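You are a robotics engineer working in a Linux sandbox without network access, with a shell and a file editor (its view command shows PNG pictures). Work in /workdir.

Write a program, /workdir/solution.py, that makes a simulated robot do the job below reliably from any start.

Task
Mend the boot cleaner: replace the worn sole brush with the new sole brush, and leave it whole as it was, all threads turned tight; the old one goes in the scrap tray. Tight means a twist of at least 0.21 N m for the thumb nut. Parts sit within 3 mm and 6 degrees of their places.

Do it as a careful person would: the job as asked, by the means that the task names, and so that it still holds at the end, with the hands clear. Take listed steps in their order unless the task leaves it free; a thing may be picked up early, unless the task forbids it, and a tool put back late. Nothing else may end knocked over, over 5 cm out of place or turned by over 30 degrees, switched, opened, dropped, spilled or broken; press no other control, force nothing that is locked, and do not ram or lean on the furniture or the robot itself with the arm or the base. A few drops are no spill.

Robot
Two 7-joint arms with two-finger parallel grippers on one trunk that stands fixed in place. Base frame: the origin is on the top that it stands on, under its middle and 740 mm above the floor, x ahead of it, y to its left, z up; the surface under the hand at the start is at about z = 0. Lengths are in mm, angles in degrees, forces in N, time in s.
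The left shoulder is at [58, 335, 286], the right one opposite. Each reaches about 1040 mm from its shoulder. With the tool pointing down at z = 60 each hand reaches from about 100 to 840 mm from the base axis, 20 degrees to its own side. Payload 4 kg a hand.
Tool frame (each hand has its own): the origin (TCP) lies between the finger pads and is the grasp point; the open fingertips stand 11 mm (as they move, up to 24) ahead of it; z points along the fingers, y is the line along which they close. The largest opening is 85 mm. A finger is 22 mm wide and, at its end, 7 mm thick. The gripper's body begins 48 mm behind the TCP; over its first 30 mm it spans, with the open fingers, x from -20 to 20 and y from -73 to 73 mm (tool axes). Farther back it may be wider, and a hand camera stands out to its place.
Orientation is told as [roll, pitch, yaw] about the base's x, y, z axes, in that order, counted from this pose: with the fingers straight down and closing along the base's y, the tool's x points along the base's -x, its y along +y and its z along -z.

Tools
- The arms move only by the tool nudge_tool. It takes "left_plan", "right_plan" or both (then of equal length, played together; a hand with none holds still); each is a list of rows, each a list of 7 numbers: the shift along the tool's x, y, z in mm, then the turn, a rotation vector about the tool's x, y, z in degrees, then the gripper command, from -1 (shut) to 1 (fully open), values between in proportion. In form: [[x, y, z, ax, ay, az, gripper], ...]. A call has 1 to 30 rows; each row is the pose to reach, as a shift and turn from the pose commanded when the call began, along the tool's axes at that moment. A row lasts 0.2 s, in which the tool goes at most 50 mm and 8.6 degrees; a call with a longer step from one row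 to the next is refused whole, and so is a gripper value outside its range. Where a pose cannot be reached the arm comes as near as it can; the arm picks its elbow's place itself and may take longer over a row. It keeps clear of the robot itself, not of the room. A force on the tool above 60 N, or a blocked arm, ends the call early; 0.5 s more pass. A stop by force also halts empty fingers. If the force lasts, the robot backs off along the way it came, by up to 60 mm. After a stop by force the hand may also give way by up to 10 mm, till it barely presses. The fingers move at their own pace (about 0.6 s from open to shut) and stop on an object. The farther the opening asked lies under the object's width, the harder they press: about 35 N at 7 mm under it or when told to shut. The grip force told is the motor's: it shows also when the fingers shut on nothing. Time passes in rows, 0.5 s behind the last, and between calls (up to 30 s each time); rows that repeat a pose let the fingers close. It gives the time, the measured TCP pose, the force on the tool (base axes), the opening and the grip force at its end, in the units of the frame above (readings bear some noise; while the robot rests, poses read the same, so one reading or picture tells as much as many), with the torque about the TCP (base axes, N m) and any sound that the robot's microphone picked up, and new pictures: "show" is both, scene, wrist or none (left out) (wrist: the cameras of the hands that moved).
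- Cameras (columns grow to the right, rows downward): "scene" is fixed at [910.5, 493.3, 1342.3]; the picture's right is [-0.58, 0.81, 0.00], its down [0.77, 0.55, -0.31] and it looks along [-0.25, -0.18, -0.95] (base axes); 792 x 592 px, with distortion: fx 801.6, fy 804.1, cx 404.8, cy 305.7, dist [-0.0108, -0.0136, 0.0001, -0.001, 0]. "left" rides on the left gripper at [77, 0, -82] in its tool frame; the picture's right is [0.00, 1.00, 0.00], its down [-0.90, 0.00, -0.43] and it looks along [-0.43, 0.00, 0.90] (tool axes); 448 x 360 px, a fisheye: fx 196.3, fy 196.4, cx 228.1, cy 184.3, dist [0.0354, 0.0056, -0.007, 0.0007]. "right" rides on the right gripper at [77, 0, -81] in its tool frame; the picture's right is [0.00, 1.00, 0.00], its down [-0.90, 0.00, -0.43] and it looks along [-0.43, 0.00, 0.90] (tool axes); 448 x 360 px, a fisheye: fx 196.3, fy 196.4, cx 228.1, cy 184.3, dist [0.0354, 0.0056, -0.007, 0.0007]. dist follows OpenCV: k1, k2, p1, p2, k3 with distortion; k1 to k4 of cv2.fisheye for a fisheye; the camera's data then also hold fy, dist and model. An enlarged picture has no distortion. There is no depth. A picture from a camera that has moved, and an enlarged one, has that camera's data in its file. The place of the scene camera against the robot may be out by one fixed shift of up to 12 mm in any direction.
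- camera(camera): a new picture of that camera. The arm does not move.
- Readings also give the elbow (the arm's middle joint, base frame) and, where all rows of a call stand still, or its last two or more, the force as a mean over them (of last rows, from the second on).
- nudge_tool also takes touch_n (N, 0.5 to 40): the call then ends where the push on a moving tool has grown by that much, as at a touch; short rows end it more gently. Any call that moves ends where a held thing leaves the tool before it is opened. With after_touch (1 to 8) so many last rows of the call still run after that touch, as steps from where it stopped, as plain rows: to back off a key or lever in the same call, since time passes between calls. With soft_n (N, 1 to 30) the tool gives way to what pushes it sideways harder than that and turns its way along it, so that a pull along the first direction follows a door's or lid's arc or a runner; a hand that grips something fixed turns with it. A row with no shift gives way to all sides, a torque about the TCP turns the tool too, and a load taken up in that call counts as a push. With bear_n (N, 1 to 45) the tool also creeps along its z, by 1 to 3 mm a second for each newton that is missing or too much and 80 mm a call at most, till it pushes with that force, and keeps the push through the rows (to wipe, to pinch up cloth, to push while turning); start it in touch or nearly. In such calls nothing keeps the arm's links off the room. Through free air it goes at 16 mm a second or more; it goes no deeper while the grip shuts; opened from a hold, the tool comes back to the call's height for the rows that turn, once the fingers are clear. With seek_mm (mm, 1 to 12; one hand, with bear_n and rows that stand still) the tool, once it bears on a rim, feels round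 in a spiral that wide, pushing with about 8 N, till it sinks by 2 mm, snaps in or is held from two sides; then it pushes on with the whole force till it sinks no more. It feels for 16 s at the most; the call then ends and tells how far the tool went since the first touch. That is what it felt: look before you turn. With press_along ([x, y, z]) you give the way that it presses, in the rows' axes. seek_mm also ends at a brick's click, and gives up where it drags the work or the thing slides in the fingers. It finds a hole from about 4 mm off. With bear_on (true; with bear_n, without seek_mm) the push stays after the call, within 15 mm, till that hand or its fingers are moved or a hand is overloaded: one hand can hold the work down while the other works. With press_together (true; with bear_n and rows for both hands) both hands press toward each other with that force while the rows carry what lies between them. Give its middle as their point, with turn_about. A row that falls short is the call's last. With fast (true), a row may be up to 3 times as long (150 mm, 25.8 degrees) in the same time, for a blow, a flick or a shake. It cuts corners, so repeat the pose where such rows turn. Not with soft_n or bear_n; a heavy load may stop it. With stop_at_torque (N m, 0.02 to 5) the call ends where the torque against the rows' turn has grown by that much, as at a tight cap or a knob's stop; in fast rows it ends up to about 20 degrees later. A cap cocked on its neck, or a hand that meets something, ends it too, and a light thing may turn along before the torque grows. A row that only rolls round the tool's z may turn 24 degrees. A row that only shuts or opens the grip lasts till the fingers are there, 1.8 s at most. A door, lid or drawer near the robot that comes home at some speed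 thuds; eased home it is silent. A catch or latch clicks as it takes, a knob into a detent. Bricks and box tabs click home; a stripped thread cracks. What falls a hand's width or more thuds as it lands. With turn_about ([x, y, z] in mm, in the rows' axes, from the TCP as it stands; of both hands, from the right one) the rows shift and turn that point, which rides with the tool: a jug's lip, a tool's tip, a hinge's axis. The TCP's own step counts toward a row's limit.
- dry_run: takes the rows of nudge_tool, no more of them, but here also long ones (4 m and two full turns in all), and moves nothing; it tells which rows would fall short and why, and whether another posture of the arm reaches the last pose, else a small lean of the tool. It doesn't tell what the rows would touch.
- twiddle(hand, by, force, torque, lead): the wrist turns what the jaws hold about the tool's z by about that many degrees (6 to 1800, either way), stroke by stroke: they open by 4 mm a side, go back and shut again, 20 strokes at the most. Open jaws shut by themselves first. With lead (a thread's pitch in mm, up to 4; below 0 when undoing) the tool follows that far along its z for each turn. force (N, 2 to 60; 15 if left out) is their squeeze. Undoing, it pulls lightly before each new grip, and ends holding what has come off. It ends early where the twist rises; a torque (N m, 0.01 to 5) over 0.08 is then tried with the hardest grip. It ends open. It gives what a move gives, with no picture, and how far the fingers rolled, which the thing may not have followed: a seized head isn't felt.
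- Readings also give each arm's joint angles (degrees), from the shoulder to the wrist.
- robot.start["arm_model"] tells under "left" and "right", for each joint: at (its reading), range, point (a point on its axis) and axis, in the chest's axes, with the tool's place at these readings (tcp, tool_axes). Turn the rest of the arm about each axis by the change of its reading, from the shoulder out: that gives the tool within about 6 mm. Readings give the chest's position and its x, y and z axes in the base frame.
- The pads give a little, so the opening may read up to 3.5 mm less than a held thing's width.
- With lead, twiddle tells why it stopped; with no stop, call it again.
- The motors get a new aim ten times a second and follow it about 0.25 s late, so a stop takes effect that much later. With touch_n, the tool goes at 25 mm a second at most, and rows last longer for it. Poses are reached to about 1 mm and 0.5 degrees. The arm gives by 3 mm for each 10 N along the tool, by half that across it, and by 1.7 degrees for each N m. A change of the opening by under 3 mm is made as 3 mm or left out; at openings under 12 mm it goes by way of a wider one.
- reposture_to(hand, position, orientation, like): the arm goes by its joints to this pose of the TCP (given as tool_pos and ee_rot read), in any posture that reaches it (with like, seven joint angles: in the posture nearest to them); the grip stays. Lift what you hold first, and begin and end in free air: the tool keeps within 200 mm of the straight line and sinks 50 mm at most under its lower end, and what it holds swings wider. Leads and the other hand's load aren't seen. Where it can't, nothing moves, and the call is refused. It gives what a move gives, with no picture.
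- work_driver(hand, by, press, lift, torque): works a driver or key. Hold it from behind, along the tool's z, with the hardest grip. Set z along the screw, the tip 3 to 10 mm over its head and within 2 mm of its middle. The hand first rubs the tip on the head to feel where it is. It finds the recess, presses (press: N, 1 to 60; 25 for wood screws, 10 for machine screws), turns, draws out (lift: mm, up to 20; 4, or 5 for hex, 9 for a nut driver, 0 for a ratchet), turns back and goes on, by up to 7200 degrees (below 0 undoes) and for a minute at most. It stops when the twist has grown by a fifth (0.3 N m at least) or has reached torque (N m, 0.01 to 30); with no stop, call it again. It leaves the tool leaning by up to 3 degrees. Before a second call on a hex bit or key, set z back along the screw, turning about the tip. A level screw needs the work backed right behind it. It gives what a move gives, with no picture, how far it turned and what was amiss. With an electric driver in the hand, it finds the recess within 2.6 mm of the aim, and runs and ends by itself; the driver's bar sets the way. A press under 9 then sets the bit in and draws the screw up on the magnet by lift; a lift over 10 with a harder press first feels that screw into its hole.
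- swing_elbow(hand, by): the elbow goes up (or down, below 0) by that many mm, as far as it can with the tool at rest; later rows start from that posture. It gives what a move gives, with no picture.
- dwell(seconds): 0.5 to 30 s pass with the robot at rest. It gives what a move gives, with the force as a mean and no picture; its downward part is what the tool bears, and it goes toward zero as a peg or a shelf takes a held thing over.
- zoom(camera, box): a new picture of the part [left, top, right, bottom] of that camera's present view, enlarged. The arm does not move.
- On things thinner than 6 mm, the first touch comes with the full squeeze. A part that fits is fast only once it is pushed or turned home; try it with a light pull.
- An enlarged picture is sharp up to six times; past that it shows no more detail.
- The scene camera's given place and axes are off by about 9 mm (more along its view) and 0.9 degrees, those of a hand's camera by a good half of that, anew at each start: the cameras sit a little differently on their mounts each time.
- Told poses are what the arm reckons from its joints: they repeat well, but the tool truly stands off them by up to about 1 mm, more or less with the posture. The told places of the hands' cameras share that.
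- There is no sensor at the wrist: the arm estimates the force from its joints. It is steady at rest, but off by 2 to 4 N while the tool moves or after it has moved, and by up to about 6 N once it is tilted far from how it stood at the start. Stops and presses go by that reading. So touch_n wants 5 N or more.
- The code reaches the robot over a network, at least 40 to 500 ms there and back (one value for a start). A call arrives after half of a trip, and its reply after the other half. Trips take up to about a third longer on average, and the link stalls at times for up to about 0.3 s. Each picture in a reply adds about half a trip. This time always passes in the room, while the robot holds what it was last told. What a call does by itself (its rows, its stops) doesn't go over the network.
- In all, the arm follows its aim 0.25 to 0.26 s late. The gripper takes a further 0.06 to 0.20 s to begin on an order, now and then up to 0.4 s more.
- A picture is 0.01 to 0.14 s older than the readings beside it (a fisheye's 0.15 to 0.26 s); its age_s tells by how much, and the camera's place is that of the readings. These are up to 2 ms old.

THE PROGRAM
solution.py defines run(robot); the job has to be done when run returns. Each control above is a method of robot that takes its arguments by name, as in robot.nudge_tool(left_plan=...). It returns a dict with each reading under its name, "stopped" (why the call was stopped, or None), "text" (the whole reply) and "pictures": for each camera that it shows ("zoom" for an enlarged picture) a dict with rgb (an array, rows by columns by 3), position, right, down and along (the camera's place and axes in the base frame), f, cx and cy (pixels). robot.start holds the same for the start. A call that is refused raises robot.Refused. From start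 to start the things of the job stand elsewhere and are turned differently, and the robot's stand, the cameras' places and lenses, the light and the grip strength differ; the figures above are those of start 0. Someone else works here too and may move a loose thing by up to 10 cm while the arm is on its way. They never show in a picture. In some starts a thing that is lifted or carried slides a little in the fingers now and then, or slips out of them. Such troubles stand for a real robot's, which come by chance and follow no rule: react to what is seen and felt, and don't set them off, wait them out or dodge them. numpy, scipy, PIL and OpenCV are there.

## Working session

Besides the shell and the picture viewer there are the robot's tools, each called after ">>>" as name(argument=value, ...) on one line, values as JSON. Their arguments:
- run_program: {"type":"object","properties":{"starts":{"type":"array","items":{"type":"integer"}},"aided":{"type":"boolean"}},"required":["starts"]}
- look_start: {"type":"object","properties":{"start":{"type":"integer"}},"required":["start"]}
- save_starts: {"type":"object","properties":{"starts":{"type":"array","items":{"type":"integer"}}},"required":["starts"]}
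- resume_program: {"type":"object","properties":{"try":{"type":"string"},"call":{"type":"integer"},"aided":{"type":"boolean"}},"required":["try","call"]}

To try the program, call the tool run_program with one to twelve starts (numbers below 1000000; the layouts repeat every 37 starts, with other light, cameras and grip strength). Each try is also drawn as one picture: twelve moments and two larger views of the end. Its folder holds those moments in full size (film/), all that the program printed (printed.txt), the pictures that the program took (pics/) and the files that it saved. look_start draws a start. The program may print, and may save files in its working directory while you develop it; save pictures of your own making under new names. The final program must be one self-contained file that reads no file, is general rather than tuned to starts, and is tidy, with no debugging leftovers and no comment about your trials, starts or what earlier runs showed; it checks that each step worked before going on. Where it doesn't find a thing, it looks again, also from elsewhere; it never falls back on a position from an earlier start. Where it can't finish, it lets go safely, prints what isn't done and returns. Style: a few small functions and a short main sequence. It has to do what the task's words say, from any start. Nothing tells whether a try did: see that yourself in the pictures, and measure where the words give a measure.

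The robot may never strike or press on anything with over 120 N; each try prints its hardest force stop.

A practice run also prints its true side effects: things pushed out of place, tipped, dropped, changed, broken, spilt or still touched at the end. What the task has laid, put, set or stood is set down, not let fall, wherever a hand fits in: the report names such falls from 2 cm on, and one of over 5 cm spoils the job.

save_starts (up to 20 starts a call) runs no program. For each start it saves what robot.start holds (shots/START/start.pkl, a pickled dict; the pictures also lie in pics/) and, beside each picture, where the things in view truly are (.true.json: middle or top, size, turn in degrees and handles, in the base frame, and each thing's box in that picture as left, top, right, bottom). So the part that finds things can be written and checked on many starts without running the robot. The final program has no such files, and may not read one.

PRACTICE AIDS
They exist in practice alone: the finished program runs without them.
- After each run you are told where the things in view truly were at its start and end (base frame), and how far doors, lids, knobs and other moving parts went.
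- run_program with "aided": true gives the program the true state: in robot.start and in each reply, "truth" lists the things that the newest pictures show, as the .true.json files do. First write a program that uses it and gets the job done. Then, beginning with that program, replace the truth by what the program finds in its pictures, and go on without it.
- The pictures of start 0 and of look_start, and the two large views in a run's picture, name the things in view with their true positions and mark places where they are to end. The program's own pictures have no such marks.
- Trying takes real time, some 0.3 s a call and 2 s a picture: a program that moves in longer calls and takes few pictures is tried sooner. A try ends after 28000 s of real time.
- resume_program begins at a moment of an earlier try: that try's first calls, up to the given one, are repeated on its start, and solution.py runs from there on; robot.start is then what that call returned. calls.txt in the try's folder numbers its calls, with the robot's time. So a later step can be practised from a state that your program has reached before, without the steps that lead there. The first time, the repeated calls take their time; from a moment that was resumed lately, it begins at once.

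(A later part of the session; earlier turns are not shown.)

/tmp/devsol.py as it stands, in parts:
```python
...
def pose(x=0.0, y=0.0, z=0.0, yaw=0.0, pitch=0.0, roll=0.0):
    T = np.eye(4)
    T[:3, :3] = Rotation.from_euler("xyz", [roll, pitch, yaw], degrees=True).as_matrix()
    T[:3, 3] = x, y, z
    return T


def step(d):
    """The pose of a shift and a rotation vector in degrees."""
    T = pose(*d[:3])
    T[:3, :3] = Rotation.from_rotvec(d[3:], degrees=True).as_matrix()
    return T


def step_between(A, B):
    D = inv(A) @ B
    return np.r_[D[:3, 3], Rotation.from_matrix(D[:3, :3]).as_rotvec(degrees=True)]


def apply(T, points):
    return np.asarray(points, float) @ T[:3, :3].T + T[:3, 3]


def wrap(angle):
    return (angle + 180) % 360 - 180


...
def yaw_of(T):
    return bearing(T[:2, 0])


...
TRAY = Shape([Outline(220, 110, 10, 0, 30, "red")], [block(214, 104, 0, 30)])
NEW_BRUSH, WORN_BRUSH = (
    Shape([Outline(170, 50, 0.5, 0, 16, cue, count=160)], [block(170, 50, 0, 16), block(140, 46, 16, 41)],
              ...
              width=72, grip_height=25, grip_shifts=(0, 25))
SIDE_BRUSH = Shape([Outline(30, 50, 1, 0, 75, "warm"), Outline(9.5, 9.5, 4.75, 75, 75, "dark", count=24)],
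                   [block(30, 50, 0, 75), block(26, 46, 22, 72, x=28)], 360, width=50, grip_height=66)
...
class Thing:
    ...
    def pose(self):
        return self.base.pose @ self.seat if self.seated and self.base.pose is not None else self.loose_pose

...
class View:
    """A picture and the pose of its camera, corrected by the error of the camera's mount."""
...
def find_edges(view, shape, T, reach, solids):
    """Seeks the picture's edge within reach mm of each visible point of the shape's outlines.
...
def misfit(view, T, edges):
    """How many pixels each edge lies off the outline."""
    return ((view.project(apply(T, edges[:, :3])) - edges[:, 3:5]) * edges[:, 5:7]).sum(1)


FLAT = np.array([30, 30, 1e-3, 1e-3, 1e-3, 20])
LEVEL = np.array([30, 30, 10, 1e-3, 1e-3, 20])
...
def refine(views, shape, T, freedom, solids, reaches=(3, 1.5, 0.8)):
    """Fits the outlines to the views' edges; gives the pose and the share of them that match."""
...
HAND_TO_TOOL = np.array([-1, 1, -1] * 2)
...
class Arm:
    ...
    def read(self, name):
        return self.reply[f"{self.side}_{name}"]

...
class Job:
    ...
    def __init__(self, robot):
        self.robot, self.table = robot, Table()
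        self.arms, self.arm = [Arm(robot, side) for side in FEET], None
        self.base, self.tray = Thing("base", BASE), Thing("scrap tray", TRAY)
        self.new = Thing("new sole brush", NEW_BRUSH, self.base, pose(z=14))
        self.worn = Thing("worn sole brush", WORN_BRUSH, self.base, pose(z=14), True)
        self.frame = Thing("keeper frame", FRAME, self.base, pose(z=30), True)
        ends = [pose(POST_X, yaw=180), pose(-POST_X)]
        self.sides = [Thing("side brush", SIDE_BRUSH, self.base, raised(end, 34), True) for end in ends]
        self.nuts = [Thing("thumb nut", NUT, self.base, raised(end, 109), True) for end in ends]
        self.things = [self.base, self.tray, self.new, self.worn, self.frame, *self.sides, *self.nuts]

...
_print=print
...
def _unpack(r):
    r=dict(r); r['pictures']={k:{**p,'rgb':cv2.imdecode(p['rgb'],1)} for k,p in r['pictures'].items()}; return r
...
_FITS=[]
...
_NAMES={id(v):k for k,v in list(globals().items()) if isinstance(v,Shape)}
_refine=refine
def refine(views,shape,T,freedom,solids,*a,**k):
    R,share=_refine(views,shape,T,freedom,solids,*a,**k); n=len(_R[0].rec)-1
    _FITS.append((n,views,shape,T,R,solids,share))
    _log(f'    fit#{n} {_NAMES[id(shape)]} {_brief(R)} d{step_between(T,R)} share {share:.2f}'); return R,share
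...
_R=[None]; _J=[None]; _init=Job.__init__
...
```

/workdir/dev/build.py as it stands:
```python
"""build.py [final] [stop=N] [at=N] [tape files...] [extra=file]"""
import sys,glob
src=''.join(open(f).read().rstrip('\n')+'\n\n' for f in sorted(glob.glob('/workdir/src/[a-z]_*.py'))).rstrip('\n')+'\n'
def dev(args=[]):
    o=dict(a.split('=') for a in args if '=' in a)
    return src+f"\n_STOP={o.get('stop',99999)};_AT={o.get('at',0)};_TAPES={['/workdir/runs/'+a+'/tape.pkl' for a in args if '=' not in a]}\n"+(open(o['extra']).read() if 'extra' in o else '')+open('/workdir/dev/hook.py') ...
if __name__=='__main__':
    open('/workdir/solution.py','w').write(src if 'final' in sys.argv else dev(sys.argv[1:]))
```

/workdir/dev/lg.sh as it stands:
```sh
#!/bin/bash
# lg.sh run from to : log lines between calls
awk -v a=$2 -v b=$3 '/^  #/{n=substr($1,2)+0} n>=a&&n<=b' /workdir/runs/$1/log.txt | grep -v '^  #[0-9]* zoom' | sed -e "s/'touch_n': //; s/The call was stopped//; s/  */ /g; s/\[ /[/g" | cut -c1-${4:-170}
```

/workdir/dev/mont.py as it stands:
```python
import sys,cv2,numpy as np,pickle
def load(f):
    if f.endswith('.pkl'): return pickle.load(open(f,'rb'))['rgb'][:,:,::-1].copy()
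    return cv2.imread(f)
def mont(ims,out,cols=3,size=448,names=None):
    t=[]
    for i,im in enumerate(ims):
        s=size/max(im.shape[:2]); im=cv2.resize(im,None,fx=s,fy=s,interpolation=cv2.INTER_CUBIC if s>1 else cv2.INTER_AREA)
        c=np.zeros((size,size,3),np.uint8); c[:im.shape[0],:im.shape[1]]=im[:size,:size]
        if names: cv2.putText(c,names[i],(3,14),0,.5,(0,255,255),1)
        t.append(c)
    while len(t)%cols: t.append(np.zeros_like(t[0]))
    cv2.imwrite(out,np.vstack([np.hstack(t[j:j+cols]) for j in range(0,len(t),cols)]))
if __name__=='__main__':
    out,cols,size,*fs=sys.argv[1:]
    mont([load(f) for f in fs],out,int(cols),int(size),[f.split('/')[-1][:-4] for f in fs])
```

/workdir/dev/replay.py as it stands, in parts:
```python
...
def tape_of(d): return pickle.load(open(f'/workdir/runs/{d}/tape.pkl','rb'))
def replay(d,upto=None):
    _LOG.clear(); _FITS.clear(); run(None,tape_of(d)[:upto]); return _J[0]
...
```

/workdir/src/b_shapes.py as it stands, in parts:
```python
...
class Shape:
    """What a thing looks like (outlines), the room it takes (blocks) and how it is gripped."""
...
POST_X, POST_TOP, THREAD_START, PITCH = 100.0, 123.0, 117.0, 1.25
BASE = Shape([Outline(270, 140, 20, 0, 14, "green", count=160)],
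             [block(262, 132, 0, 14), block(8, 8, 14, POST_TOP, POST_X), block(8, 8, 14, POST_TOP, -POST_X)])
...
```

View /tmp/m.png

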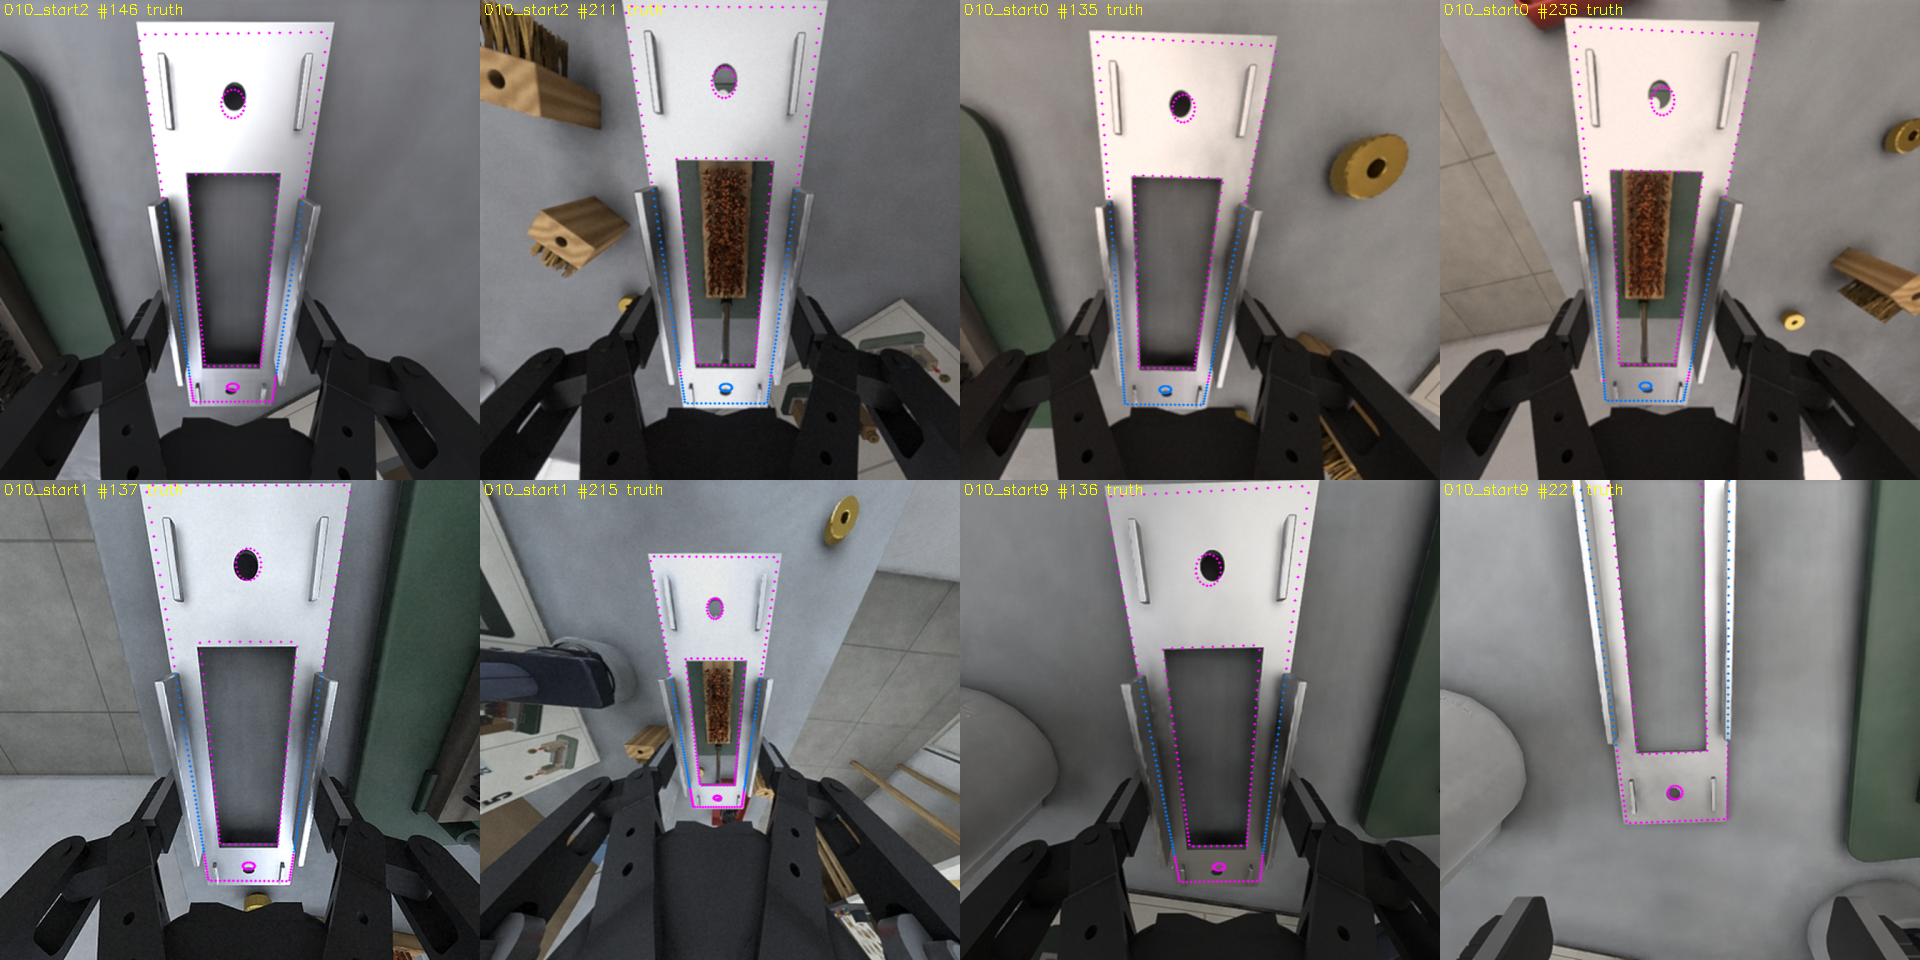

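```bash
cd /workdir; cat > /tmp/t12.py <<'E'
exec(open('/workdir/dev/replay.py').read())
print=_print
NM={'NUT':'thumb nut','SIDE_BRUSH':'side brush','NEW_BRUSH':'new sole brush','WORN_BRUSH':'worn sole brush','FRAME':'keeper frame','TRAY':'scrap','BASE':'boot cleaner base'}
def true_pose(truth,key,R):
    c=[x for x in truth if x['name']==NM[key]]
    if not c or key=='TRAY': return None
    x=min(c,key=lambda x:norm(np.array(x['centre'][:2])-R[:2,3]))
    G=pose(*x['centre'][:2],x['foot_top_z'][0],x['yaw'])
    if key=='SIDE_BRUSH':
        G=min((G@pose(yaw=a)@pose(-12) for a in (0,180)),key=lambda G:abs(wrap(yaw_of(G)-yaw_of(R))))
    elif abs(wrap(yaw_of(G)-yaw_of(R)))>90: G=G@pose(yaw=180)
    return G
if __name__=='__main__':
  for d in sys.argv[1:]:
    replay(d); t=tape_of(d); cnt={}
    for n,views,shape,T,R,solids,share in _FITS:
        key=_NAMES[id(shape)]
        if t[n][0]!='zoom' or n<30: continue
        G=true_pose(t[n][2]['truth'],key,R)
        cnt[key]=cnt.get(key,0)+1
        if G is None or cnt[key]>3: continue
        L,sl=_refine(views,shape,G,LEVEL,solids)
        print(d,n,key,'fit',step_between(G,R)[[0,1,2,5]],round(share,2),'level',step_between(G,L)[[0,1,2,5]],round(sl,2))
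E
python3 /tmp/t12.py 010_start2 010_start0 010_start1 010_start9 | grep "^010" | sort -k3,3 -s
```

```text
010_start2 50 BASE fit [-0.7 -0.5  0.  -0.2] 0.91 level [-0.7 -0.6  2.2 -0.3] 0.99
010_start2 65 BASE fit [ 0.1 -1.5  0.  -0.3] 0.98 level [ 0.1 -1.5  0.3 -0.3] 0.98
010_start2 93 BASE fit [ 0.1 -1.5  0.  -0.4] 0.99 level [ 0.2 -1.5 -0.2 -0.4] 0.99
010_start0 45 BASE fit [-2.1 -0.3 -0.   0.8] 0.98 level [-2.8 -0.3 -1.6  0.8] 0.98
010_start0 59 BASE fit [ 0.4  3.3 -0.   0.8] 0.93 level [0.3 3.3 0.6 0.8] 0.93
010_start0 86 BASE fit [1.  2.7 0.  0.9] 0.92 level [0.8 2.6 0.8 0.8] 0.93
010_start1 47 BASE fit [ 1.  -0.7  0.   0.2] 0.98 level [ 1.1 -0.7  0.2  0.2] 0.98
010_start1 61 BASE fit [ 2.7 -0.6  0.   0.2] 0.93 level [ 2.7 -0.6  0.3  0.2] 0.93
010_start1 88 BASE fit [ 3.  -1.   0.   0.2] 0.95 level [ 3.  -1.   0.2  0.2] 0.95
010_start9 46 BASE fit [-1.4  1.8  0.  -0.6] 0.96 level [-1.4  1.9  0.4 -0.6] 0.97
010_start9 60 BASE fit [-0.3 -0.3  0.  -0.5] 1.0 level [-0.1 -0.3 -0.5 -0.6] 1.0
010_start9 86 BASE fit [-0.2 -0.5  0.  -0.6] 1.0 level [-0.  -0.6 -0.5 -0.6] 1.0
010_start2 146 FRAME fit [ 0.7  0.5  2.6 -0.6] 0.67 level [ 1.6  0.6  3.6 -0.6] 0.76
010_start2 200 FRAME fit [-1.3 -0.8  0.   0.3] 0.54 level [ 0.1 -0.8  3.9  0.2] 0.83
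010_start2 211 FRAME fit [-7.1  0.3 -0.1  0.3] 0.41 level [-0.2 -0.   3.5 -0.3] 0.8
010_start0 135 FRAME fit [-0.6  0.1  1.6  1. ] 0.49 level [ 0.2 -0.1  3.9  0.9] 0.72
010_start0 225 FRAME fit [0.7 0.8 0.  0.9] 0.52 level [-0.6  0.6  3.9  0.9] 0.83
010_start0 236 FRAME fit [-3.   0.5  0.7  0.7] 0.6 level [-0.9  0.1  3.4  1.1] 0.76
010_start1 137 FRAME fit [-0.1 -0.1 -1.3  0.5] 0.36 level [ 1.3 -0.5  2.8  0.3] 0.85
010_start1 204 FRAME fit [-0.1 -0.6  0.   0.3] 0.61 level [ 0.2 -0.6  2.6  0.3] 0.87
010_start1 215 FRAME fit [ 1.8 -0.9 -0.1  0.4] 0.53 level [-0.4 -1.2  2.7  0.3] 0.85
010_start9 136 FRAME fit [ 1.3  0.1 -0.1 -1.5] 0.4 level [ 0.5  0.2  3.1 -1. ] 0.69
010_start9 214 FRAME fit [ 0.7  1.2  0.  -1. ] 0.65 level [ 0.   1.2  3.5 -1. ] 0.83
010_start9 221 FRAME fit [-88.4   0.4   0.    0.3] 0.24 level [ 0.4 -0.5  3.2 -0.9] 0.93
010_start2 182 NEW_BRUSH fit [-0.2 -0.8  0.   0.2] 0.68 level [-0.6 -1.   3.5  0.3] 0.7
010_start2 193 NEW_BRUSH fit [-0.1  0.6  0.7 -0.1] 0.55 level [-0.9 -0.4  3.7 -0.1] 0.65
010_start0 171 NEW_BRUSH fit [-0.3 -0.6  0.   0.3] 0.57 level [-0.7 -0.1  4.2  0.3] 0.7
010_start0 179 NEW_BRUSH fit [-0.7 -0.7  0.1 -0.2] 0.57 level [-0.7 -0.7 -0.1 -0.2] 0.57
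010_start0 189 NEW_BRUSH fit [0.1 0.5 0.  0.8] 0.6 level [-0.3  0.3  4.3  0.8] 0.7
010_start1 176 NEW_BRUSH fit [-1.1 -1.1  0.  -0. ] 0.57 level [-1.6 -1.4  4.  -0. ] 0.7
010_start1 187 NEW_BRUSH fit [ 1.6 -0.5 -1.2  0.2] 0.5 level [ 1.  -1.   0.   0.3] 0.5
010_start1 197 NEW_BRUSH fit [ 0.  -0.8 -0.1  0.2] 0.5 level [-1.  -1.6  2.2  0.2] 0.55
010_start9 160 NEW_BRUSH fit [ 0.9  1.1  0.  -0.8] 0.62 level [ 0.6  0.9  3.5 -0.7] 0.7
010_start9 171 NEW_BRUSH fit [ 2.  -1.  -0.3 -1.2] 0.55 level [0. 0. 0. 0.] 0.0
010_start9 180 NEW_BRUSH fit [ 1.6 -0.1  1.  -0.9] 0.55 level [0. 0. 0. 0.] 0.0
010_start2 57 NUT fit [ -0.1   0.6   1.5 -21.6] 0.96 level [ -1.5   2.8   4.6 -55.5] 0.75
010_start2 100 NUT fit [-0.2 -0.3  0.4  6.2] 0.92 level [ 2.7 -4.1  6.  13.3] 0.63
010_start0 52 NUT fit [-1.7  0.4  0.9  3.9] 0.97 level [ 5.3  1.6  9.9 57.3] 0.82
010_start0 93 NUT fit [ 1.  -0.3  1.3 11.6] 0.97 level [-2.3 -1.   6.2 -0.2] 0.34
010_start1 54 NUT fit [-1.6 -1.1  0.  -4. ] 0.96 level [1.  0.3 3.9 7. ] 0.35
010_start1 95 NUT fit [ 0.8 -1.   1.5 -4.8] 1.0 level [ -0.7  -1.    3.4 -52.9] 1.0
010_start9 53 NUT fit [-0.3 -0.3  1.6 -8.1] 0.99 level [-2.8 -1.5  4.9  9.9] 0.94
010_start9 94 NUT fit [-0.3 -0.9  0.4  1.3] 0.99 level [1.3 1.9 4.3 9.5] 0.9
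010_start2 115 SIDE_BRUSH fit [ 1.4 -0.5  3.5 -0.3] 0.41 level [-2.1 -0.4  5.2  0.2] 0.56
010_start2 131 SIDE_BRUSH fit [-2.7 -0.1 -0.4 -0.3] 0.38 level [1.  0.1 2.3 0.9] 0.59
010_start0 107 SIDE_BRUSH fit [-2.6  0.1 -0.5  0.3] 0.51 level [0.9 0.4 2.4 0.3] 0.97
010_start0 121 SIDE_BRUSH fit [ 2.1  0.6 -0.7 -2.1] 0.35 level [-0.2 -0.4  2.1  0.8] 0.81
010_start1 109 SIDE_BRUSH fit [-3.7 -0.2 -0.3  0.6] 0.69 level [-1.8 -0.8  1.4  0.7] 0.99
010_start1 123 SIDE_BRUSH fit [ 2.6 -0.   0.   0.2] 0.72 level [2.1 0.3 1.  0.2] 0.83
010_start9 108 SIDE_BRUSH fit [ 2.1  1.   0.6 -0.6] 0.62 level [ 1.2  0.2  2.  -0.5] 0.88
010_start9 122 SIDE_BRUSH fit [-2.3 -0.2 -0.7 -5.1] 0.48 level [ 0.3 -0.   1.7 -1.2] 0.79
010_start2 163 WORN_BRUSH fit [-1.3  1.5  7.4  0.2] 0.48 level [0. 0. 0. 0.] 0.0
010_start0 151 WORN_BRUSH fit [-2.8 -0.8  0.5  1.6] 0.5 level [0. 0. 0. 0.] 0.0
010_start1 153 WORN_BRUSH fit [14.4  3.   0.   1.9] 0.45 level [0. 0. 0. 0.] 0.0
010_start9 152 WORN_BRUSH fit [ 2.5 -1.7  0.1 -0.2] 0.57 level [ 0. -0.  0.  0.] 0.0
```

```bash
cd /workdir; cat > /tmp/t13.py <<'E'
exec(open('/workdir/dev/replay.py').read())
print=_print
for d in sys.argv[1:]:
    t=tape_of(d); prev={}
    for n,(nm,kw,r) in enumerate(t):
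        if 'left_opening' not in r or not r.get('truth'): continue
        for s in ('left','right'):
            H=pose(*r[s+'_tool_pos'],*r[s+'_ee_rot'][::-1])
            c=[x for x in r['truth'] if 'centre' in x and x['name'] not in('boot cleaner base','leaflet') and abs(r[s+'_opening']-x['size'][1])<3 and r[s+'_grip_force']>10 and norm(np.array(x['centre'])-H[:3,3])<50]
            if not c: prev.pop(s,None); continue
            x=min(c,key=lambda x:norm(np.array(x['centre'])-H[:3,3]))
            v=np.r_[apply(inv(H),x['centre']),x['tilt']]
            if s in prev and prev[s][0]==x['name'] and norm(v-prev[s][1])>2.2: print(d,n,s,x['name'],prev[s][1],v,'z',H[2,3],{k:v for k,v in kw.items() if 'plan' not in k},r['stopped'] and r['stopped'][:40])
            prev[s]=x['name'],v
E
python3 /tmp/t13.py 010_start2 010_start0 010_start1 010_start9 010_start37 010_start18 | cut -c1-200; cat runs/010_start37/printed.txt | head; 
```

```text
010_start2 114 left side brush [  9.5   0.7 -27.9   0. ] [  8.8   0.4 -29.5   3. ] z 80.5 {} None
010_start2 160 left worn sole brush [-34.6   0.4  -4.8   0. ] [-35.5   0.5  -7.6   4. ] z 78.6 {} None
010_start2 166 left worn sole brush [-35.4   0.3  -7.4   3. ] [-35.4   0.7  -5.4   0. ] z 29.2 {'touch_n': 6.0} stopped in row 7 (left hand): the force 
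010_start0 247 left keeper frame [ -1.9   0.2 -13.4   0. ] [ -2.    0.3 -13.9   5. ] z 126.9 {'touch_n': 6.0} stopped in row 2 (left hand): the force 
010_start0 256 left keeper frame [ -1.7  -0.3 -12.9   5. ] [ -1.8  -0.1 -13.8   3. ] z 143.8 {'touch_n': 6.0} stopped in row 1 (left hand): the force 
010_start0 265 left keeper frame [ -2.7  -0.1 -13.3   3. ] [ -2.2  -0.  -13.6   0. ] z 134.6 {'touch_n': 6.0} stopped in row 2 (left hand): the force 
010_start0 301 left keeper frame [ -1.7  -0.5 -13.4   1. ] [ -1.8  -0.5 -13.    4. ] z 141.0 {'touch_n': 6.0} stopped in row 1 (left hand): the force 
010_start1 217 right keeper frame [ -0.9   0.3 -12.7   0. ] [ -0.7  -0.4 -13.1   5. ] z 126.1 {'touch_n': 6.0} stopped in row 2 (right hand): the force
010_start1 226 right keeper frame [ -1.   -0.8 -12.5   5. ] [ -0.6  -0.3 -13.1   0. ] z 148.1 {'touch_n': 6.0} stopped in row 1 (right hand): the force
010_start9 256 right keeper frame [  0.3   0.3 -13.3   2. ] [  0.5  -0.6 -12.6   0. ] z 148.6 {'touch_n': 6.0} stopped in row 1 (right hand): the force
010_start37 135 left keeper frame [  0.5   1.2 -13.    0. ] [  0.1   1.2 -16.2   0. ] z 40.2 {} None
010_start37 137 left keeper frame [  0.1   1.2 -16.2   0. ] [  0.9   0.8 -18.3   0. ] z 40.3 {} None
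010_start18 152 right keeper frame [  0.4   0.3 -13.3   0. ] [  0.2   0.  -18.6   0. ] z 123.6 {} None
>> the keeper frame did not come down on its place; trying again
>> the keeper frame did not come down on its place; trying again
>> the keeper frame did not come down on its place; trying again
>> the keeper frame did not come down on its place; trying again
>> the keeper frame did not come down on its place; trying again
>> the keeper frame did not come down on its place; trying again
>> the keeper frame did not come down on its place; trying again
>> the keeper frame did not come down on its place; trying again
>> Not done: the keeper frame could not be put in its place.
calls 179 time 469.5 cpu 13
```

```bash
cd /workdir; cat > /tmp/t14.py <<'E'
exec(open('/workdir/dev/replay.py').read())
ims,names=[],[]
for d,n,box in (('010_start2',207,(.3,.36,.6,.56)),('010_start2',209,(.4,.36,.7,.56)),('010_start2',139,(.35,.7,.65,.9))):
    im=_unpack(tape_of(d)[n][2])['pictures']['zoom']['rgb'][:,:,::-1]; h,w=im.shape[:2]; _print(im.shape)
    ims.append(im[int(box[1]*h):int(box[3]*h),int(box[0]*w):int(box[2]*w)].copy()); names.append(f'{d} {n}')
mont(ims,'/tmp/m.png',3,500,names)
E
python3 /tmp/t14.py; dev/lg.sh 010_start0 236 248 220; dev/lg.sh 010_start1 215 218 220; for s in 0 1 9; do grep -A1 "touch_n': 6.0" runs/010_start$s/log.txt | grep -B1 "touch_n': 15" | grep "6.0" | cut -c1-130 | head -4; done
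```

```text
(448, 448, 3)
(448, 448, 3)
(448, 448, 3)
 fit#236 FRAME [480.8 272.8 134.7 166.7 -0.3 -0. ] d[-0.8 -0.2 0. 0. 0. 0.1] share 0.60
 hold change [-4.8 -0.2 0. 0. 0. 0.1] now [-4.8 -0.2 -25. 0.1 0. 0. ]
 #237 l 1 t606.8 p[472.5 274.8 160.3] r[0. -0.2 166.6] F[0.8 0.7 -2.7] Tz-0.25 o72.0/35.3 q3,7 -6,3 
 #238 l 3 {6.0} t608.3 p[471.4 274.1 149.1] r[0. -0.3 166.6] F[1.5 1.8 -2.2] Tz-0.13 o72.0/34.6 q3,7 -6,2 ["stopped in row 1 (left hand): the force on the tool changed by as much as was asked; the commanded pose now lies
 #239 l 1 {15} t609.4 p[473.3 275.4 155.8] r[0. -0.2 166.6] F[1. 1.2 -2.4] Tz-0.24 o72.0/34.4 q3,7 -6,3 
>> the keeper frame did not come down on its place; trying again
place keeper frame base
locate base
 #240 l 7 t611.6 p[449.9 178.1 166.4] r[0.2 0. 166.7] F[1.1 2.3 -1.8] Tz-0.04 o72.0/35.1 q3,7 -8,-11 
 #242 l 9 t614.5 p[496.4 373.2 165.7] r[0. 0. 166.7] F[0.1 0.5 -2.1] Tz-0.1 o72.0/34.8 q3,7 -4,17 
 fit#243 BASE [477.7 275.1 0. 166.7 0. 0. ] d[-0.6 0.9 0. 0. 0. -0. ] share 0.60
 #244 l 7 t617.1 p[473.7 275.9 159.4] r[0. 0. 166.7] F[1.6 1.5 -1.9] Tz-0.08 o72.0/34.9 q3,7 -6,3 
 fit#245 FRAME [475. 275.7 134.4 166.5 0. 0. ] d[-1.4 0.1 0. 0. 0. -0.3] share 0.53
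 hold change [3.6 0. 0. 0. 0. -0.3] now [-1.3 -0.1 -25. -0.2 0. 0. ]
 #246 l 1 t618.5 p[477.2 275.6 159.4] r[0. 0. 166.7] F[0.2 1.2 -2.4] Tz-0.1 o72.0/34.9 q3,7 -6,3 
 #247 l 3 {6.0} t621.0 p[477.1 275.8 126.9] r[0. 0. 166.7] F[1. 1.3 -2. ] Tz-0.15 o72.0/34.7 q3,7 -5,3 ["stopped in row 2 (left hand): the force on the tool changed by as much as was asked; the commanded pose now lies on
 #248 l 1 {15} t623.0 p[476.8 274.8 156.2] r[0. -0.1 167.2] F[0.9 0.6 -2.9] Tz-0.21 o72.0/34.9 q3,7 -6,2 
>> the keeper frame did not come down on its place; trying again
place keeper frame base
locate base
 fit#215 FRAME [209.8 -33.1 134.9 95.4 0.5 -0.3] d[0.9 -0.8 0. 0. 0. 0.4] share 0.53
 hold change [-2.9 0.8 0. -0. -0. 0.4] now [-2.9 0.8 -25. -179.6 0. 0. ]
 #216 r 1 t534.8 p[208.7 -38.8 159.7] r[0.3 -0.4 -85.6] F[-2.5 0.5 0.5] Tz0.15 o72.0/35.7 q3,7 4,32 
 #217 r 3 {6.0} t537.3 p[208.4 -37.6 126.1] r[0.3 -0.2 -85.3] F[-1. 3.3 -1.6] Tz-0.06 o72.0/35.4 q3,7 3,32 ["stopped in row 2 (right hand): the force on the tool changed by as much as was asked; the commanded pose now li
 #218 r 1 {15} t539.1 p[207.9 -38.1 155.9] r[0. -0.2 -85.3] F[-2.1 7.5 -4.1] Tz0.06 o72.0/35.8 q3,7 2,33 
>> the keeper frame did not come down on its place; trying again
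place keeper frame base
locate base
  #202 l 3 {'touch_n': 6.0} t542.3 p[462.9 277.1  45.7] r[ -0.1   0.  166.6] F[ 1.2  1.2 -1. ] Tz-0.06 o50.0/34.2 q3,7 -7,-2 ["sto
  #211 l 3 {'touch_n': 6.0} t562.3 p[460.3 277.9  45.7] r[  0.    0.2 166.1] F[ 0.8  2.1 -0.4] Tz0.0 o50.0/34.4 q3,7 -6,-1 ["stopp
  #238 l 3 {'touch_n': 6.0} t608.3 p[471.4 274.1 149.1] r[  0.   -0.3 166.6] F[ 1.5  1.8 -2.2] Tz-0.13 o72.0/34.6 q3,7 -6,2 ["stop
  #247 l 3 {'touch_n': 6.0} t621.0 p[477.1 275.8 126.9] r[  0.    0.  166.7] F[ 1.   1.3 -2. ] Tz-0.15 o72.0/34.7 q3,7 -5,3 ["stop
  #190 r 7 {'touch_n': 6.0} t493.6 p[211.  -56.2  42.3] r[  0.   -0.1 -84.8] F[-2.3  0.8 -0.7] Tz-0.01 o50.0/35.7 q3,7 4,40 ["stop
  #217 r 3 {'touch_n': 6.0} t537.3 p[208.4 -37.6 126.1] r[  0.3  -0.2 -85.3] F[-1.   3.3 -1.6] Tz-0.06 o72.0/35.4 q3,7 3,32 ["stop
  #226 r 3 {'touch_n': 6.0} t548.8 p[208.4 -41.6 148.1] r[ -0.1   0.  -85.4] F[-1.6  0.1 -1. ] Tz0.15 o72.0/35.8 q3,7 2,33 ["stopp
  #235 r 3 {'touch_n': 6.0} t559.4 p[208.  -34.6 148.2] r[ -0.1  -0.2 -86. ] F[-2.3  0.3 -0.9] Tz0.09 o72.0/35.7 q3,7 2,32 ["stopp
  #173 r 3 {'touch_n': 6.0} t482.1 p[196.3  36.2  44.8] r[   0.1    0.2 -158.9] F[1.8 0.6 0.1] Tz-0.02 o50.2/37.9 q3,7 -5,-55 ["st
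  #182 r 3 {'touch_n': 6.0} t503.2 p[195.6  35.8  44.7] r[  -0.3    0.2 -157.9] F[0.2 0.1 2.4] Tz-0.03 o50.2/38.6 q3,7 -6,-55 ["st
  #191 r 3 {'touch_n': 6.0} t524.0 p[193.8  34.3  44.2] r[   0.3   -0.4 -158.4] F[-0.1  2.6  3.2] Tz-0.01 o50.2/39.0 q3,7 -7,-56 [
  #200 r 3 {'touch_n': 6.0} t544.8 p[199.   38.5  44.8] r[  -0.2    0.1 -157.8] F[0.4 0.1 1.2] Tz-0.06 o50.2/38.8 q3,7 -7,-55 ["st
```

View /tmp/m.png

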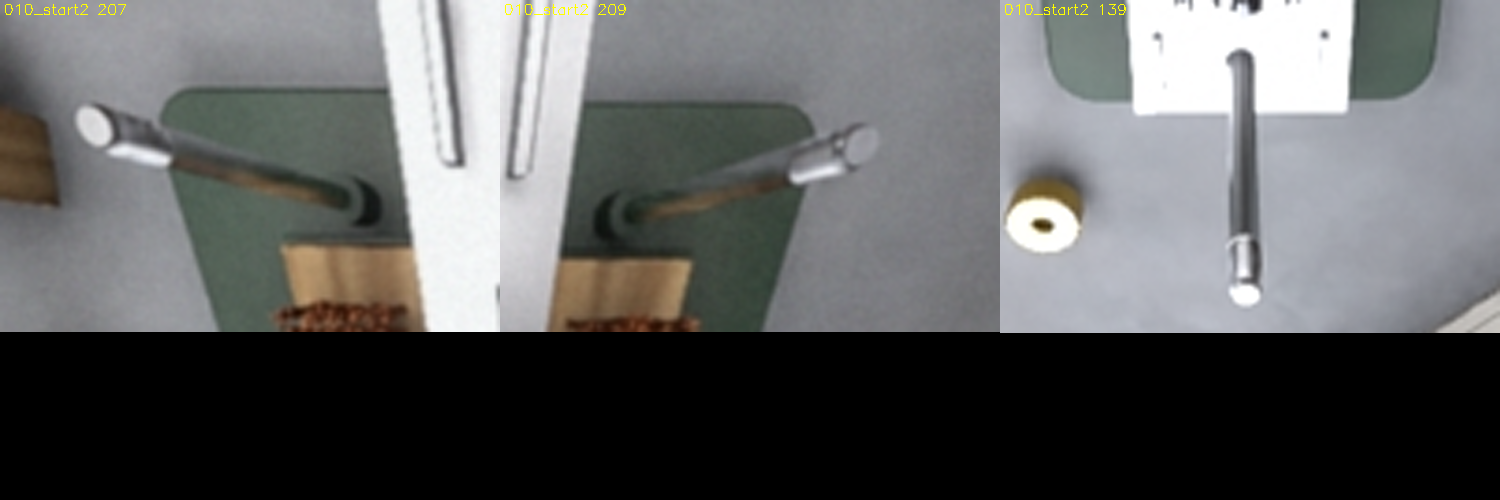

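```bash
cd /workdir; grep -h "commanded pose now" runs/010_start0/log.txt | head -1 | cut -c100-; python3 - <<'E'
import pickle
t=pickle.load(open('/workdir/runs/010_start0/tape.pkl','rb'))
print(t[247][2]['text'][:700]); print(t[247][2]['stopped'])
E
cat > dev/mkset.py <<'E'
"""mkset.py out runs... : replays tapes and stores every fit and calibration with the truth"""
exec(open('/tmp/t12.py').read().split("if __name__")[0])
CAL=[]; _c2=calibrate
def calibrate(views,T,solids):
    n=len(_R[0].rec)-1; k=len(_FITS); r=_c2(views,T,solids); del _FITS[k:]
    CAL.append(dict(side=_J[0].arm.side,n=n,views=[(v.lens,v.solids) for v in views],T=r[1],solids=solids,mount=r[0])); return r
out={}
for d in sys.argv[2:]:
    CAL=[]; replay(d); t=tape_of(d); fits=[]
    for n,views,shape,T,R,solids,share in _FITS:
        key=_NAMES[id(shape)]
        if t[n][0]!='zoom': continue
        side=t[n][1]['camera']; last=[r for _,_,r in t[:n] if 'time' in r][-1]
        tr=t[n][2]['truth']; G=true_pose(tr,key,R)
        c=[x for x in tr if x['name']==NM[key] and 'centre' in x]
        tilt=min(c,key=lambda x:norm(np.array(x['centre'][:2])-R[:2,3]))['tilt'] if c else 0
        fits.append(dict(n=n,key=key,side=side,views=[(v.lens,v.solids) for v in views],T=T,R=R,G=G,tilt=tilt,solids=solids,held=last[side+'_grip_force']>10,hand=pose(*last[side+'_tool_pos'],*last[side+'_ee_rot'][::-1])))
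    out[d]=dict(cal=CAL,fits=fits)
pickle.dump(out,open(sys.argv[1],'wb'))
E
cp /tmp/t12.py dev/t12.py; sed -i 's#/tmp/t12.py#/workdir/dev/t12.py#' dev/mkset.py; nproc; time python3 dev/mkset.py /tmp/set10.pkl 010_start2 010_start0 010_start1 010_start9 010_start37 010_start18 | tail -1; ls -la /tmp/set10.pkl; cp -r src /tmp/src_v1
```

```text
30.0/34.8 q3,7 -26,-42 ["stopped in row 6 (left hand): the force on the tool changed by as much as was asked; the commanded pose now lies on the row's line, as far along as the tool got"]
time: 621.0
left_tool_pos: [477.1, 275.8, 126.9]
left_ee_rot: [0.0, 0.0, 166.7]
left_ft_force: [1.0, 1.3, -2.0]
left_torque: [-0.22, -0.03, -0.15]
left_opening: 72.0
left_grip_force: 34.7
left_joint angles: [3.4, 28.2, -5.4, 106.6, 3.6, 45.3, 2.6]
left_elbow: [258.1, 324.0, 656.8]
right_tool_pos: [393.2, -329.0, 661.7]
right_ee_rot: [0.1, 39.6, -179.6]
right_ft_force: [-2.3, -0.6, -1.7]
right_torque: [0.04, -0.65, 0.13]
right_opening: 68.5
right_grip_force: 0.0
right_joint angles: [15.0, -14.4, 7.4, 63.3, 6.2, 91.6, -4.4]
right_elbow: [-39.0, -362.2, 693.9]
left joints allow a turn about the tool's z of: [230.0, -240.0]
chest position: [0.0, -0.1, 285.8]
chest axes: [[1.0, 0.0, 0.0], [0.0, 1
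stopped in row 2 (left hand): the force on the tool changed by as much as was asked; the commanded pose now lies on the row's line, as far along as the tool got
2
Not done: the keeper frame could not be put in its place.
-rw-r--r-- 1 agent agent 167012261 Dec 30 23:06 /tmp/set10.pkl
real	1m14.588s
user	1m18.907s
sys	0m1.477s
```

```bash
cd /workdir; cat > /tmp/t15.py <<'E'
exec(open('/workdir/dev/replay.py').read())
print=_print
np.set_printoptions(precision=2)
for d in sys.argv[1:]:
    t=tape_of(d); S=t[0][2]
    P=lambda r,s:pose(*r[s+'_tool_pos'],*r[s+'_ee_rot'][::-1])
    aim={s:P(S,s) for s in('left','right')}; E={s:[] for s in aim}; A={s:[] for s in aim}; Y={s:[] for s in aim}
    for n,(nm,kw,r) in enumerate(t):
        if nm=='nudge_tool':
            s='left' if 'left_plan' in kw else 'right'
            rows=[np.zeros(6)]+[np.array(x[:6])*HAND_TO_TOOL for x in kw[s+'_plan']]
            if r['stopped']:
                fine=[a+(b-a)*k for a,b in zip(rows,rows[1:]) for k in np.linspace(0,1,200)]
                m=step_between(aim[s],P(r,s)); aim[s]=aim[s]@step(min(fine,key=lambda x:norm(x-m)))
            else:
                aim[s]=aim[s]@step(rows[-1]); e=step_between(aim[s],P(r,s)); e[:3]=aim[s][:3,:3]@e[:3]; E[s].append([n,*e,norm(rows[-1]-rows[-2])])
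        if 'time' in r: last=r
        if nm in('zoom','camera') and kw['camera']!='scene':
            s=kw['camera']; H=P(last,s); A[s].append(np.c_[np.eye(2),H[:2,:2]]); Y[s].append(np.array(list(r['pictures'].values())[0]['position'][:2])-H[:2,3])
    for s in aim:
        if len(A[s])>3:
            x,res=np.linalg.lstsq(np.concatenate(A[s]),np.concatenate(Y[s]),rcond=None)[:2]; print(d,s,'b,m',x,'rms',np.sqrt(res/2/len(A[s])))
            e=np.array(E[s]); 
            for part in np.array_split(e,3): print('    mean',part[:,1:7].mean(0),'sd',part[:,1:7].std(0))
E
python3 /tmp/t15.py 010_start2 010_start0 010_start1 010_start9 010_start37 010_start18
```

```text
010_start2 left b,m [ -0.39  -0.76 -76.93   0.05] rms [0.33]
    mean [-0.2   0.58  0.13 -0.02  0.02  0.02] sd [0.25 0.62 0.4  0.12 0.14 0.21]
    mean [-0.48  0.28  0.13 -0.13 -0.05 -0.1 ] sd [0.47 0.33 0.35 0.14 0.08 0.12]
    mean [-0.26  0.42 -0.06 -0.03 -0.02  0.04] sd [0.28 0.36 0.52 0.11 0.14 0.13]
010_start2 right b,m [ -0.18  -0.65 -76.85  -0.1 ] rms [0.28]
    mean [-0.09  0.43  0.39 -0.01 -0.03 -0.18] sd [0.29 0.53 0.5  0.13 0.19 0.15]
    mean [-0.11  0.17 -0.13 -0.12 -0.04 -0.15] sd [0.35 0.35 0.46 0.11 0.1  0.09]
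    mean [ 0.01  0.3  -0.42 -0.18  0.01 -0.05] sd [0.3  0.31 0.38 0.04 0.16 0.09]
010_start0 left b,m [  0.44  -1.07 -76.89  -0.16] rms [0.35]
    mean [-0.22  0.4   0.02  0.02 -0.01 -0.04] sd [0.73 0.66 0.36 0.15 0.13 0.19]
    mean [-0.26 -0.06  0.02  0.04 -0.03 -0.  ] sd [0.33 0.41 0.5  0.14 0.12 0.11]
    mean [ 0.36 -0.83  0.17  0.07  0.14 -0.01] sd [0.36 0.32 0.55 0.1  0.13 0.13]
010_start0 right b,m [  0.3   -0.54 -77.01   0.02] rms [0.24]
    mean [-1.04 -0.13 -0.43 -0.11  0.04  0.03] sd [0.84 0.3  0.47 0.15 0.13 0.18]
    mean [-1.93 -0.93 -0.45 -0.01  0.1   0.02] sd [0.28 0.41 0.37 0.16 0.17 0.08]
    mean [-1.35 -0.5  -0.47 -0.09 -0.12  0.08] sd [0.7  0.34 0.54 0.07 0.14 0.21]
010_start1 left b,m [ -0.29   0.89 -76.9    0.03] rms [0.29]
    mean [-0.09 -0.39  0.05 -0.03 -0.12 -0.01] sd [0.58 0.61 0.35 0.14 0.16 0.2 ]
    mean [ 0.53 -0.41  0.23  0.06 -0.04 -0.1 ] sd [0.49 0.86 0.44 0.21 0.12 0.14]
    mean [ 0.33 -0.18 -0.54 -0.03 -0.09  0.02] sd [0.32 0.28 0.59 0.09 0.12 0.12]
010_start1 right b,m [  0.01   0.84 -76.85  -0.14] rms [0.25]
    mean [-0.11 -0.88 -0.77 -0.06 -0.09  0.02] sd [0.45 0.66 0.66 0.15 0.16 0.09]
    mean [ 0.26 -0.91 -0.03  0.11 -0.09  0.03] sd [0.32 0.73 0.39 0.1  0.12 0.16]
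    mean [ 0.13 -1.02 -0.07  0.09 -0.2   0.02] sd [0.34 0.28 0.28 0.11 0.09 0.11]
010_start9 right b,m [  0.21   0.67 -76.92  -0.16] rms [0.28]
    mean [ 0.14  0.01  0.34  0.03 -0.08 -0.04] sd [0.93 0.27 0.3  0.1  0.13 0.17]
    mean [-0.23 -0.3  -0.09 -0.04 -0.06  0.06] sd [0.32 0.3  0.41 0.13 0.08 0.13]
    mean [-0.14 -0.37  0.04 -0.01 -0.04 -0.  ] sd [0.3  0.34 0.48 0.12 0.12 0.16]
010_start37 left b,m [  0.33   0.75 -76.9    0.01] rms [0.32]
    mean [-0.43 -0.43  0.28 -0.03 -0.12 -0.01] sd [0.47 1.23 0.35 0.12 0.17 0.17]
    mean [ 0.07 -0.33  0.14  0.03 -0.07 -0.06] sd [0.68 1.12 0.45 0.15 0.17 0.15]
    mean [-0.34  0.54  1.02  0.09 -0.16 -0.04] sd [0.32 0.31 1.59 0.13 0.06 0.12]
010_start18 left b,m [  1.23   0.97 -76.88   0.16] rms [0.24]
    mean [-1.35  0.83  0.52 -0.1  -0.14 -0.05] sd [1.23 0.68 0.34 0.21 0.23 0.06]
    mean [-2.63  1.78  0.78  0.16 -0.03 -0.03] sd [0.9  0.32 0.28 0.17 0.1  0.08]
    mean [-2.48  1.88 -0.11  0.13 -0.01  0.02] sd [1.36 0.75 0.5  0.21 0.25 0.09]
010_start18 right b,m [  0.41   0.34 -76.87   0.12] rms [0.27]
    mean [ 0.21  0.39  0.15  0.02 -0.07 -0.  ] sd [0.64 0.55 0.34 0.16 0.1  0.2 ]
    mean [ 0.6  -0.09  0.18 -0.05 -0.03 -0.08] sd [1.08 0.65 0.41 0.16 0.17 0.18]
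    mean [-2.24  0.72  1.66 -0.    0.14 -0.05] sd [0.44 0.35 1.6  0.13 0.04 0.17]
```

```bash
cd /workdir; python3 - <<'E'
import pickle,glob,numpy as np
M=[]
for f in glob.glob('shots/*/start.pkl'):
    s=pickle.load(open(f,'rb'))
    for side in('left','right'):
        p=s['pictures'][side]; M.append([*(np.array(p['position'])-s[side+'_tool_pos']),*s[side+'_ee_rot'],*p['along'],*p['right']])
M=np.array(M); np.set_printoptions(precision=4,suppress=True,linewidth=200); print(len(M),M.mean(0),M.std(0),sep='\n')
E
cat > dev/tune.py <<'E'
"""Linear fit of outline sizes and heights to the stored views."""
import sys,pickle
sys.path.insert(0,'/workdir/dev'); import build
from mont import mont
exec(build.src)
np.set_printoptions(precision=2,suppress=True,linewidth=200)
def mk(vs,mount):
    out=[]
    for lens,solids in vs:
        v=View(lens,mount); v.solids=solids; out.append(v)
    return out
def load(files):
    S={}
    for f in files: S.update(pickle.load(open(f,'rb')))
    for d,r in S.items():
        r['mount']={}
        for c in r['cal']:
            m,T,e=calibrate(mk(c['views'],c['mount']),c['T'],c['solids']); r['mount'][c['side']]=m; c['e']=e
    return S
def one(shape,o): 
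    s=Shape([o],shape.blocks); return s
def regress(S,key,sel=lambda f:True):
    shape=globals()[key]; rows=[]; k=0; no=len(shape.outlines); shares=[]
    for d,r in S.items():
        seen=0
        for f in r['fits']:
            if f['key']!=key or f['G'] is None or f['tilt'] or f['side'] not in r['mount'] or not sel(f) or seen>5: continue
            views=mk(f['views'],r['mount'][f['side']])
            T,sh=refine(views,shape,f['G'],FLAT,f['solids'])
            if sh<0.3 or norm(step_between(T,f['G'])[:2])>5: continue
            seen+=1; shares.append(sh)
            for v in views:
                eye=apply(inv(T),v.pose[:3,3])
                for j,o in enumerate(shape.outlines):
                    E,_=find_edges(v,one(shape,o),T,1.5,f['solids'])
                    if not len(E): continue
                    idx=norm(E[:,None,:2]-o.points[None,:,:2],axis=2).argmin(1); nrm=o.normals[idx]
                    m0=misfit(v,T,E); E2=E.copy(); E2[:,:3]+=.1*nrm; g=(misfit(v,T,E2)-m0)/.1
                    E2=E.copy(); E2[:,2]+=.1; gz=(misfit(v,T,E2)-m0)/.1
                    facing=((eye-o.points[idx])*nrm).sum(1)>0
                    for i in range(len(E)):
                        n=nrm[i]; rows.append((k,j,-m0[i]/g[i],n[0],n[1],E[i,0]*n[1]-E[i,1]*n[0],gz[i]/g[i],facing[i],min(g[i],3)))
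            k+=1
    R=np.array(rows,float); A=np.zeros((len(R),4*no+3*k)); i=np.arange(len(R)); j=R[:,1].astype(int); kk=R[:,0].astype(int)
    A[i,4*j]=R[:,3]**2/2; A[i,4*j+1]=R[:,4]**2/2; A[i,4*j+2]=R[:,6]*(1-R[:,7]); A[i,4*j+3]=R[:,6]*R[:,7]
    for c in range(3): A[i,4*no+3*kk+c]=R[:,3+c]/(100 if c==2 else 1)
    w=R[:,8].copy()
    for _ in range(8):
        x=np.linalg.solve((A*w[:,None]).T@A+.3*np.eye(A.shape[1]),(A*w[:,None]).T@R[:,2]); e=R[:,2]-A@x; w=R[:,8]/(1+(e/.25)**2)
    print(key,k,'fits, share',np.round(np.percentile(shares,[0,25,50]),2))
    for q in range(no): print('   outline',q,'dlength dwidth dtop dbottom',x[4*q:4*q+4],'n',(j==q).sum(),'facing',int(R[j==q,7].sum()),'mad',np.median(np.abs(e[j==q])).round(2),'before',np.median(np.abs(R[j==q,2])).round(2))
if __name__=='__main__':
    S=load(['/tmp/set10.pkl']); print('calib',[round(c['e'],2) for r in S.values() for c in r['cal']])
    for key in sys.argv[1:]: regress(S,key)
E
sed -i 's/Outline(270, 140, 20, 0, 14, "green"/Outline(270, 140, 20, 0, 10.5, "green"/' src/b_shapes.py; time python3 dev/tune.py BASE FRAME NEW_BRUSH SIDE_BRUSH NUT
```

```text
54
[-76.9815   0.0444  81.7      0.      -0.0185  -0.0019   0.4306  -0.0002  -0.9025   0.0002   1.      -0.0001]
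[0.6089 0.6685 0.2906 0.0509 0.0669 0.0707 0.0013 0.0012 0.0006 0.0014 0.     0.0011]
calib [np.float64(0.18), np.float64(0.26), np.float64(0.21), np.float64(0.26), np.float64(0.14), np.float64(0.23), np.float64(0.16), np.float64(0.15), np.float64(0.19), np.float64(0.18)]
BASE 36 fits, share [0.89 0.95 0.96]
   outline 0 dlength dwidth dtop dbottom [-0.08 -0.02  0.2   1.35] n 4279 facing 480 mad 0.17 before 0.18
FRAME 34 fits, share [0.64 0.74 0.8 ]
   outline 0 dlength dwidth dtop dbottom [ 0.38  0.41 -0.44  0.  ] n 2387 facing 0 mad 0.13 before 0.15
   outline 1 dlength dwidth dtop dbottom [-2.14 -0.31 -0.35 -1.18] n 2625 facing 166 mad 0.13 before 0.28
   outline 2 dlength dwidth dtop dbottom [-0.88 -1.02 -0.19  0.07] n 638 facing 277 mad 0.17 before 0.55
   outline 3 dlength dwidth dtop dbottom [-0.63 -1.09 -0.29  1.28] n 668 facing 308 mad 0.22 before 0.68
NEW_BRUSH 14 fits, share [0.55 0.65 0.65]
   outline 0 dlength dwidth dtop dbottom [ 0.27  0.31 -0.8   0.  ] n 372 facing 0 mad 0.06 before 0.07
SIDE_BRUSH 11 fits, share [0.53 0.6  0.67]
   outline 0 dlength dwidth dtop dbottom [-0.53 -0.68 -0.34  1.36] n 501 facing 103 mad 0.11 before 0.29
   outline 1 dlength dwidth dtop dbottom [ 0.91  0.25 -0.67 -0.22] n 264 facing 130 mad 0.12 before 0.14
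NUT 12 fits, share [0.94 0.96 0.99]
   outline 0 dlength dwidth dtop dbottom [-0.78 -0.82 -0.22 -0.26] n 664 facing 275 mad 0.12 before 0.44
   outline 1 dlength dwidth dtop dbottom [-0.02 -0.09  0.46  0.22] n 288 facing 137 mad 0.08 before 0.34
real	0m5.163s
user	0m5.576s
sys	0m0.204s
```

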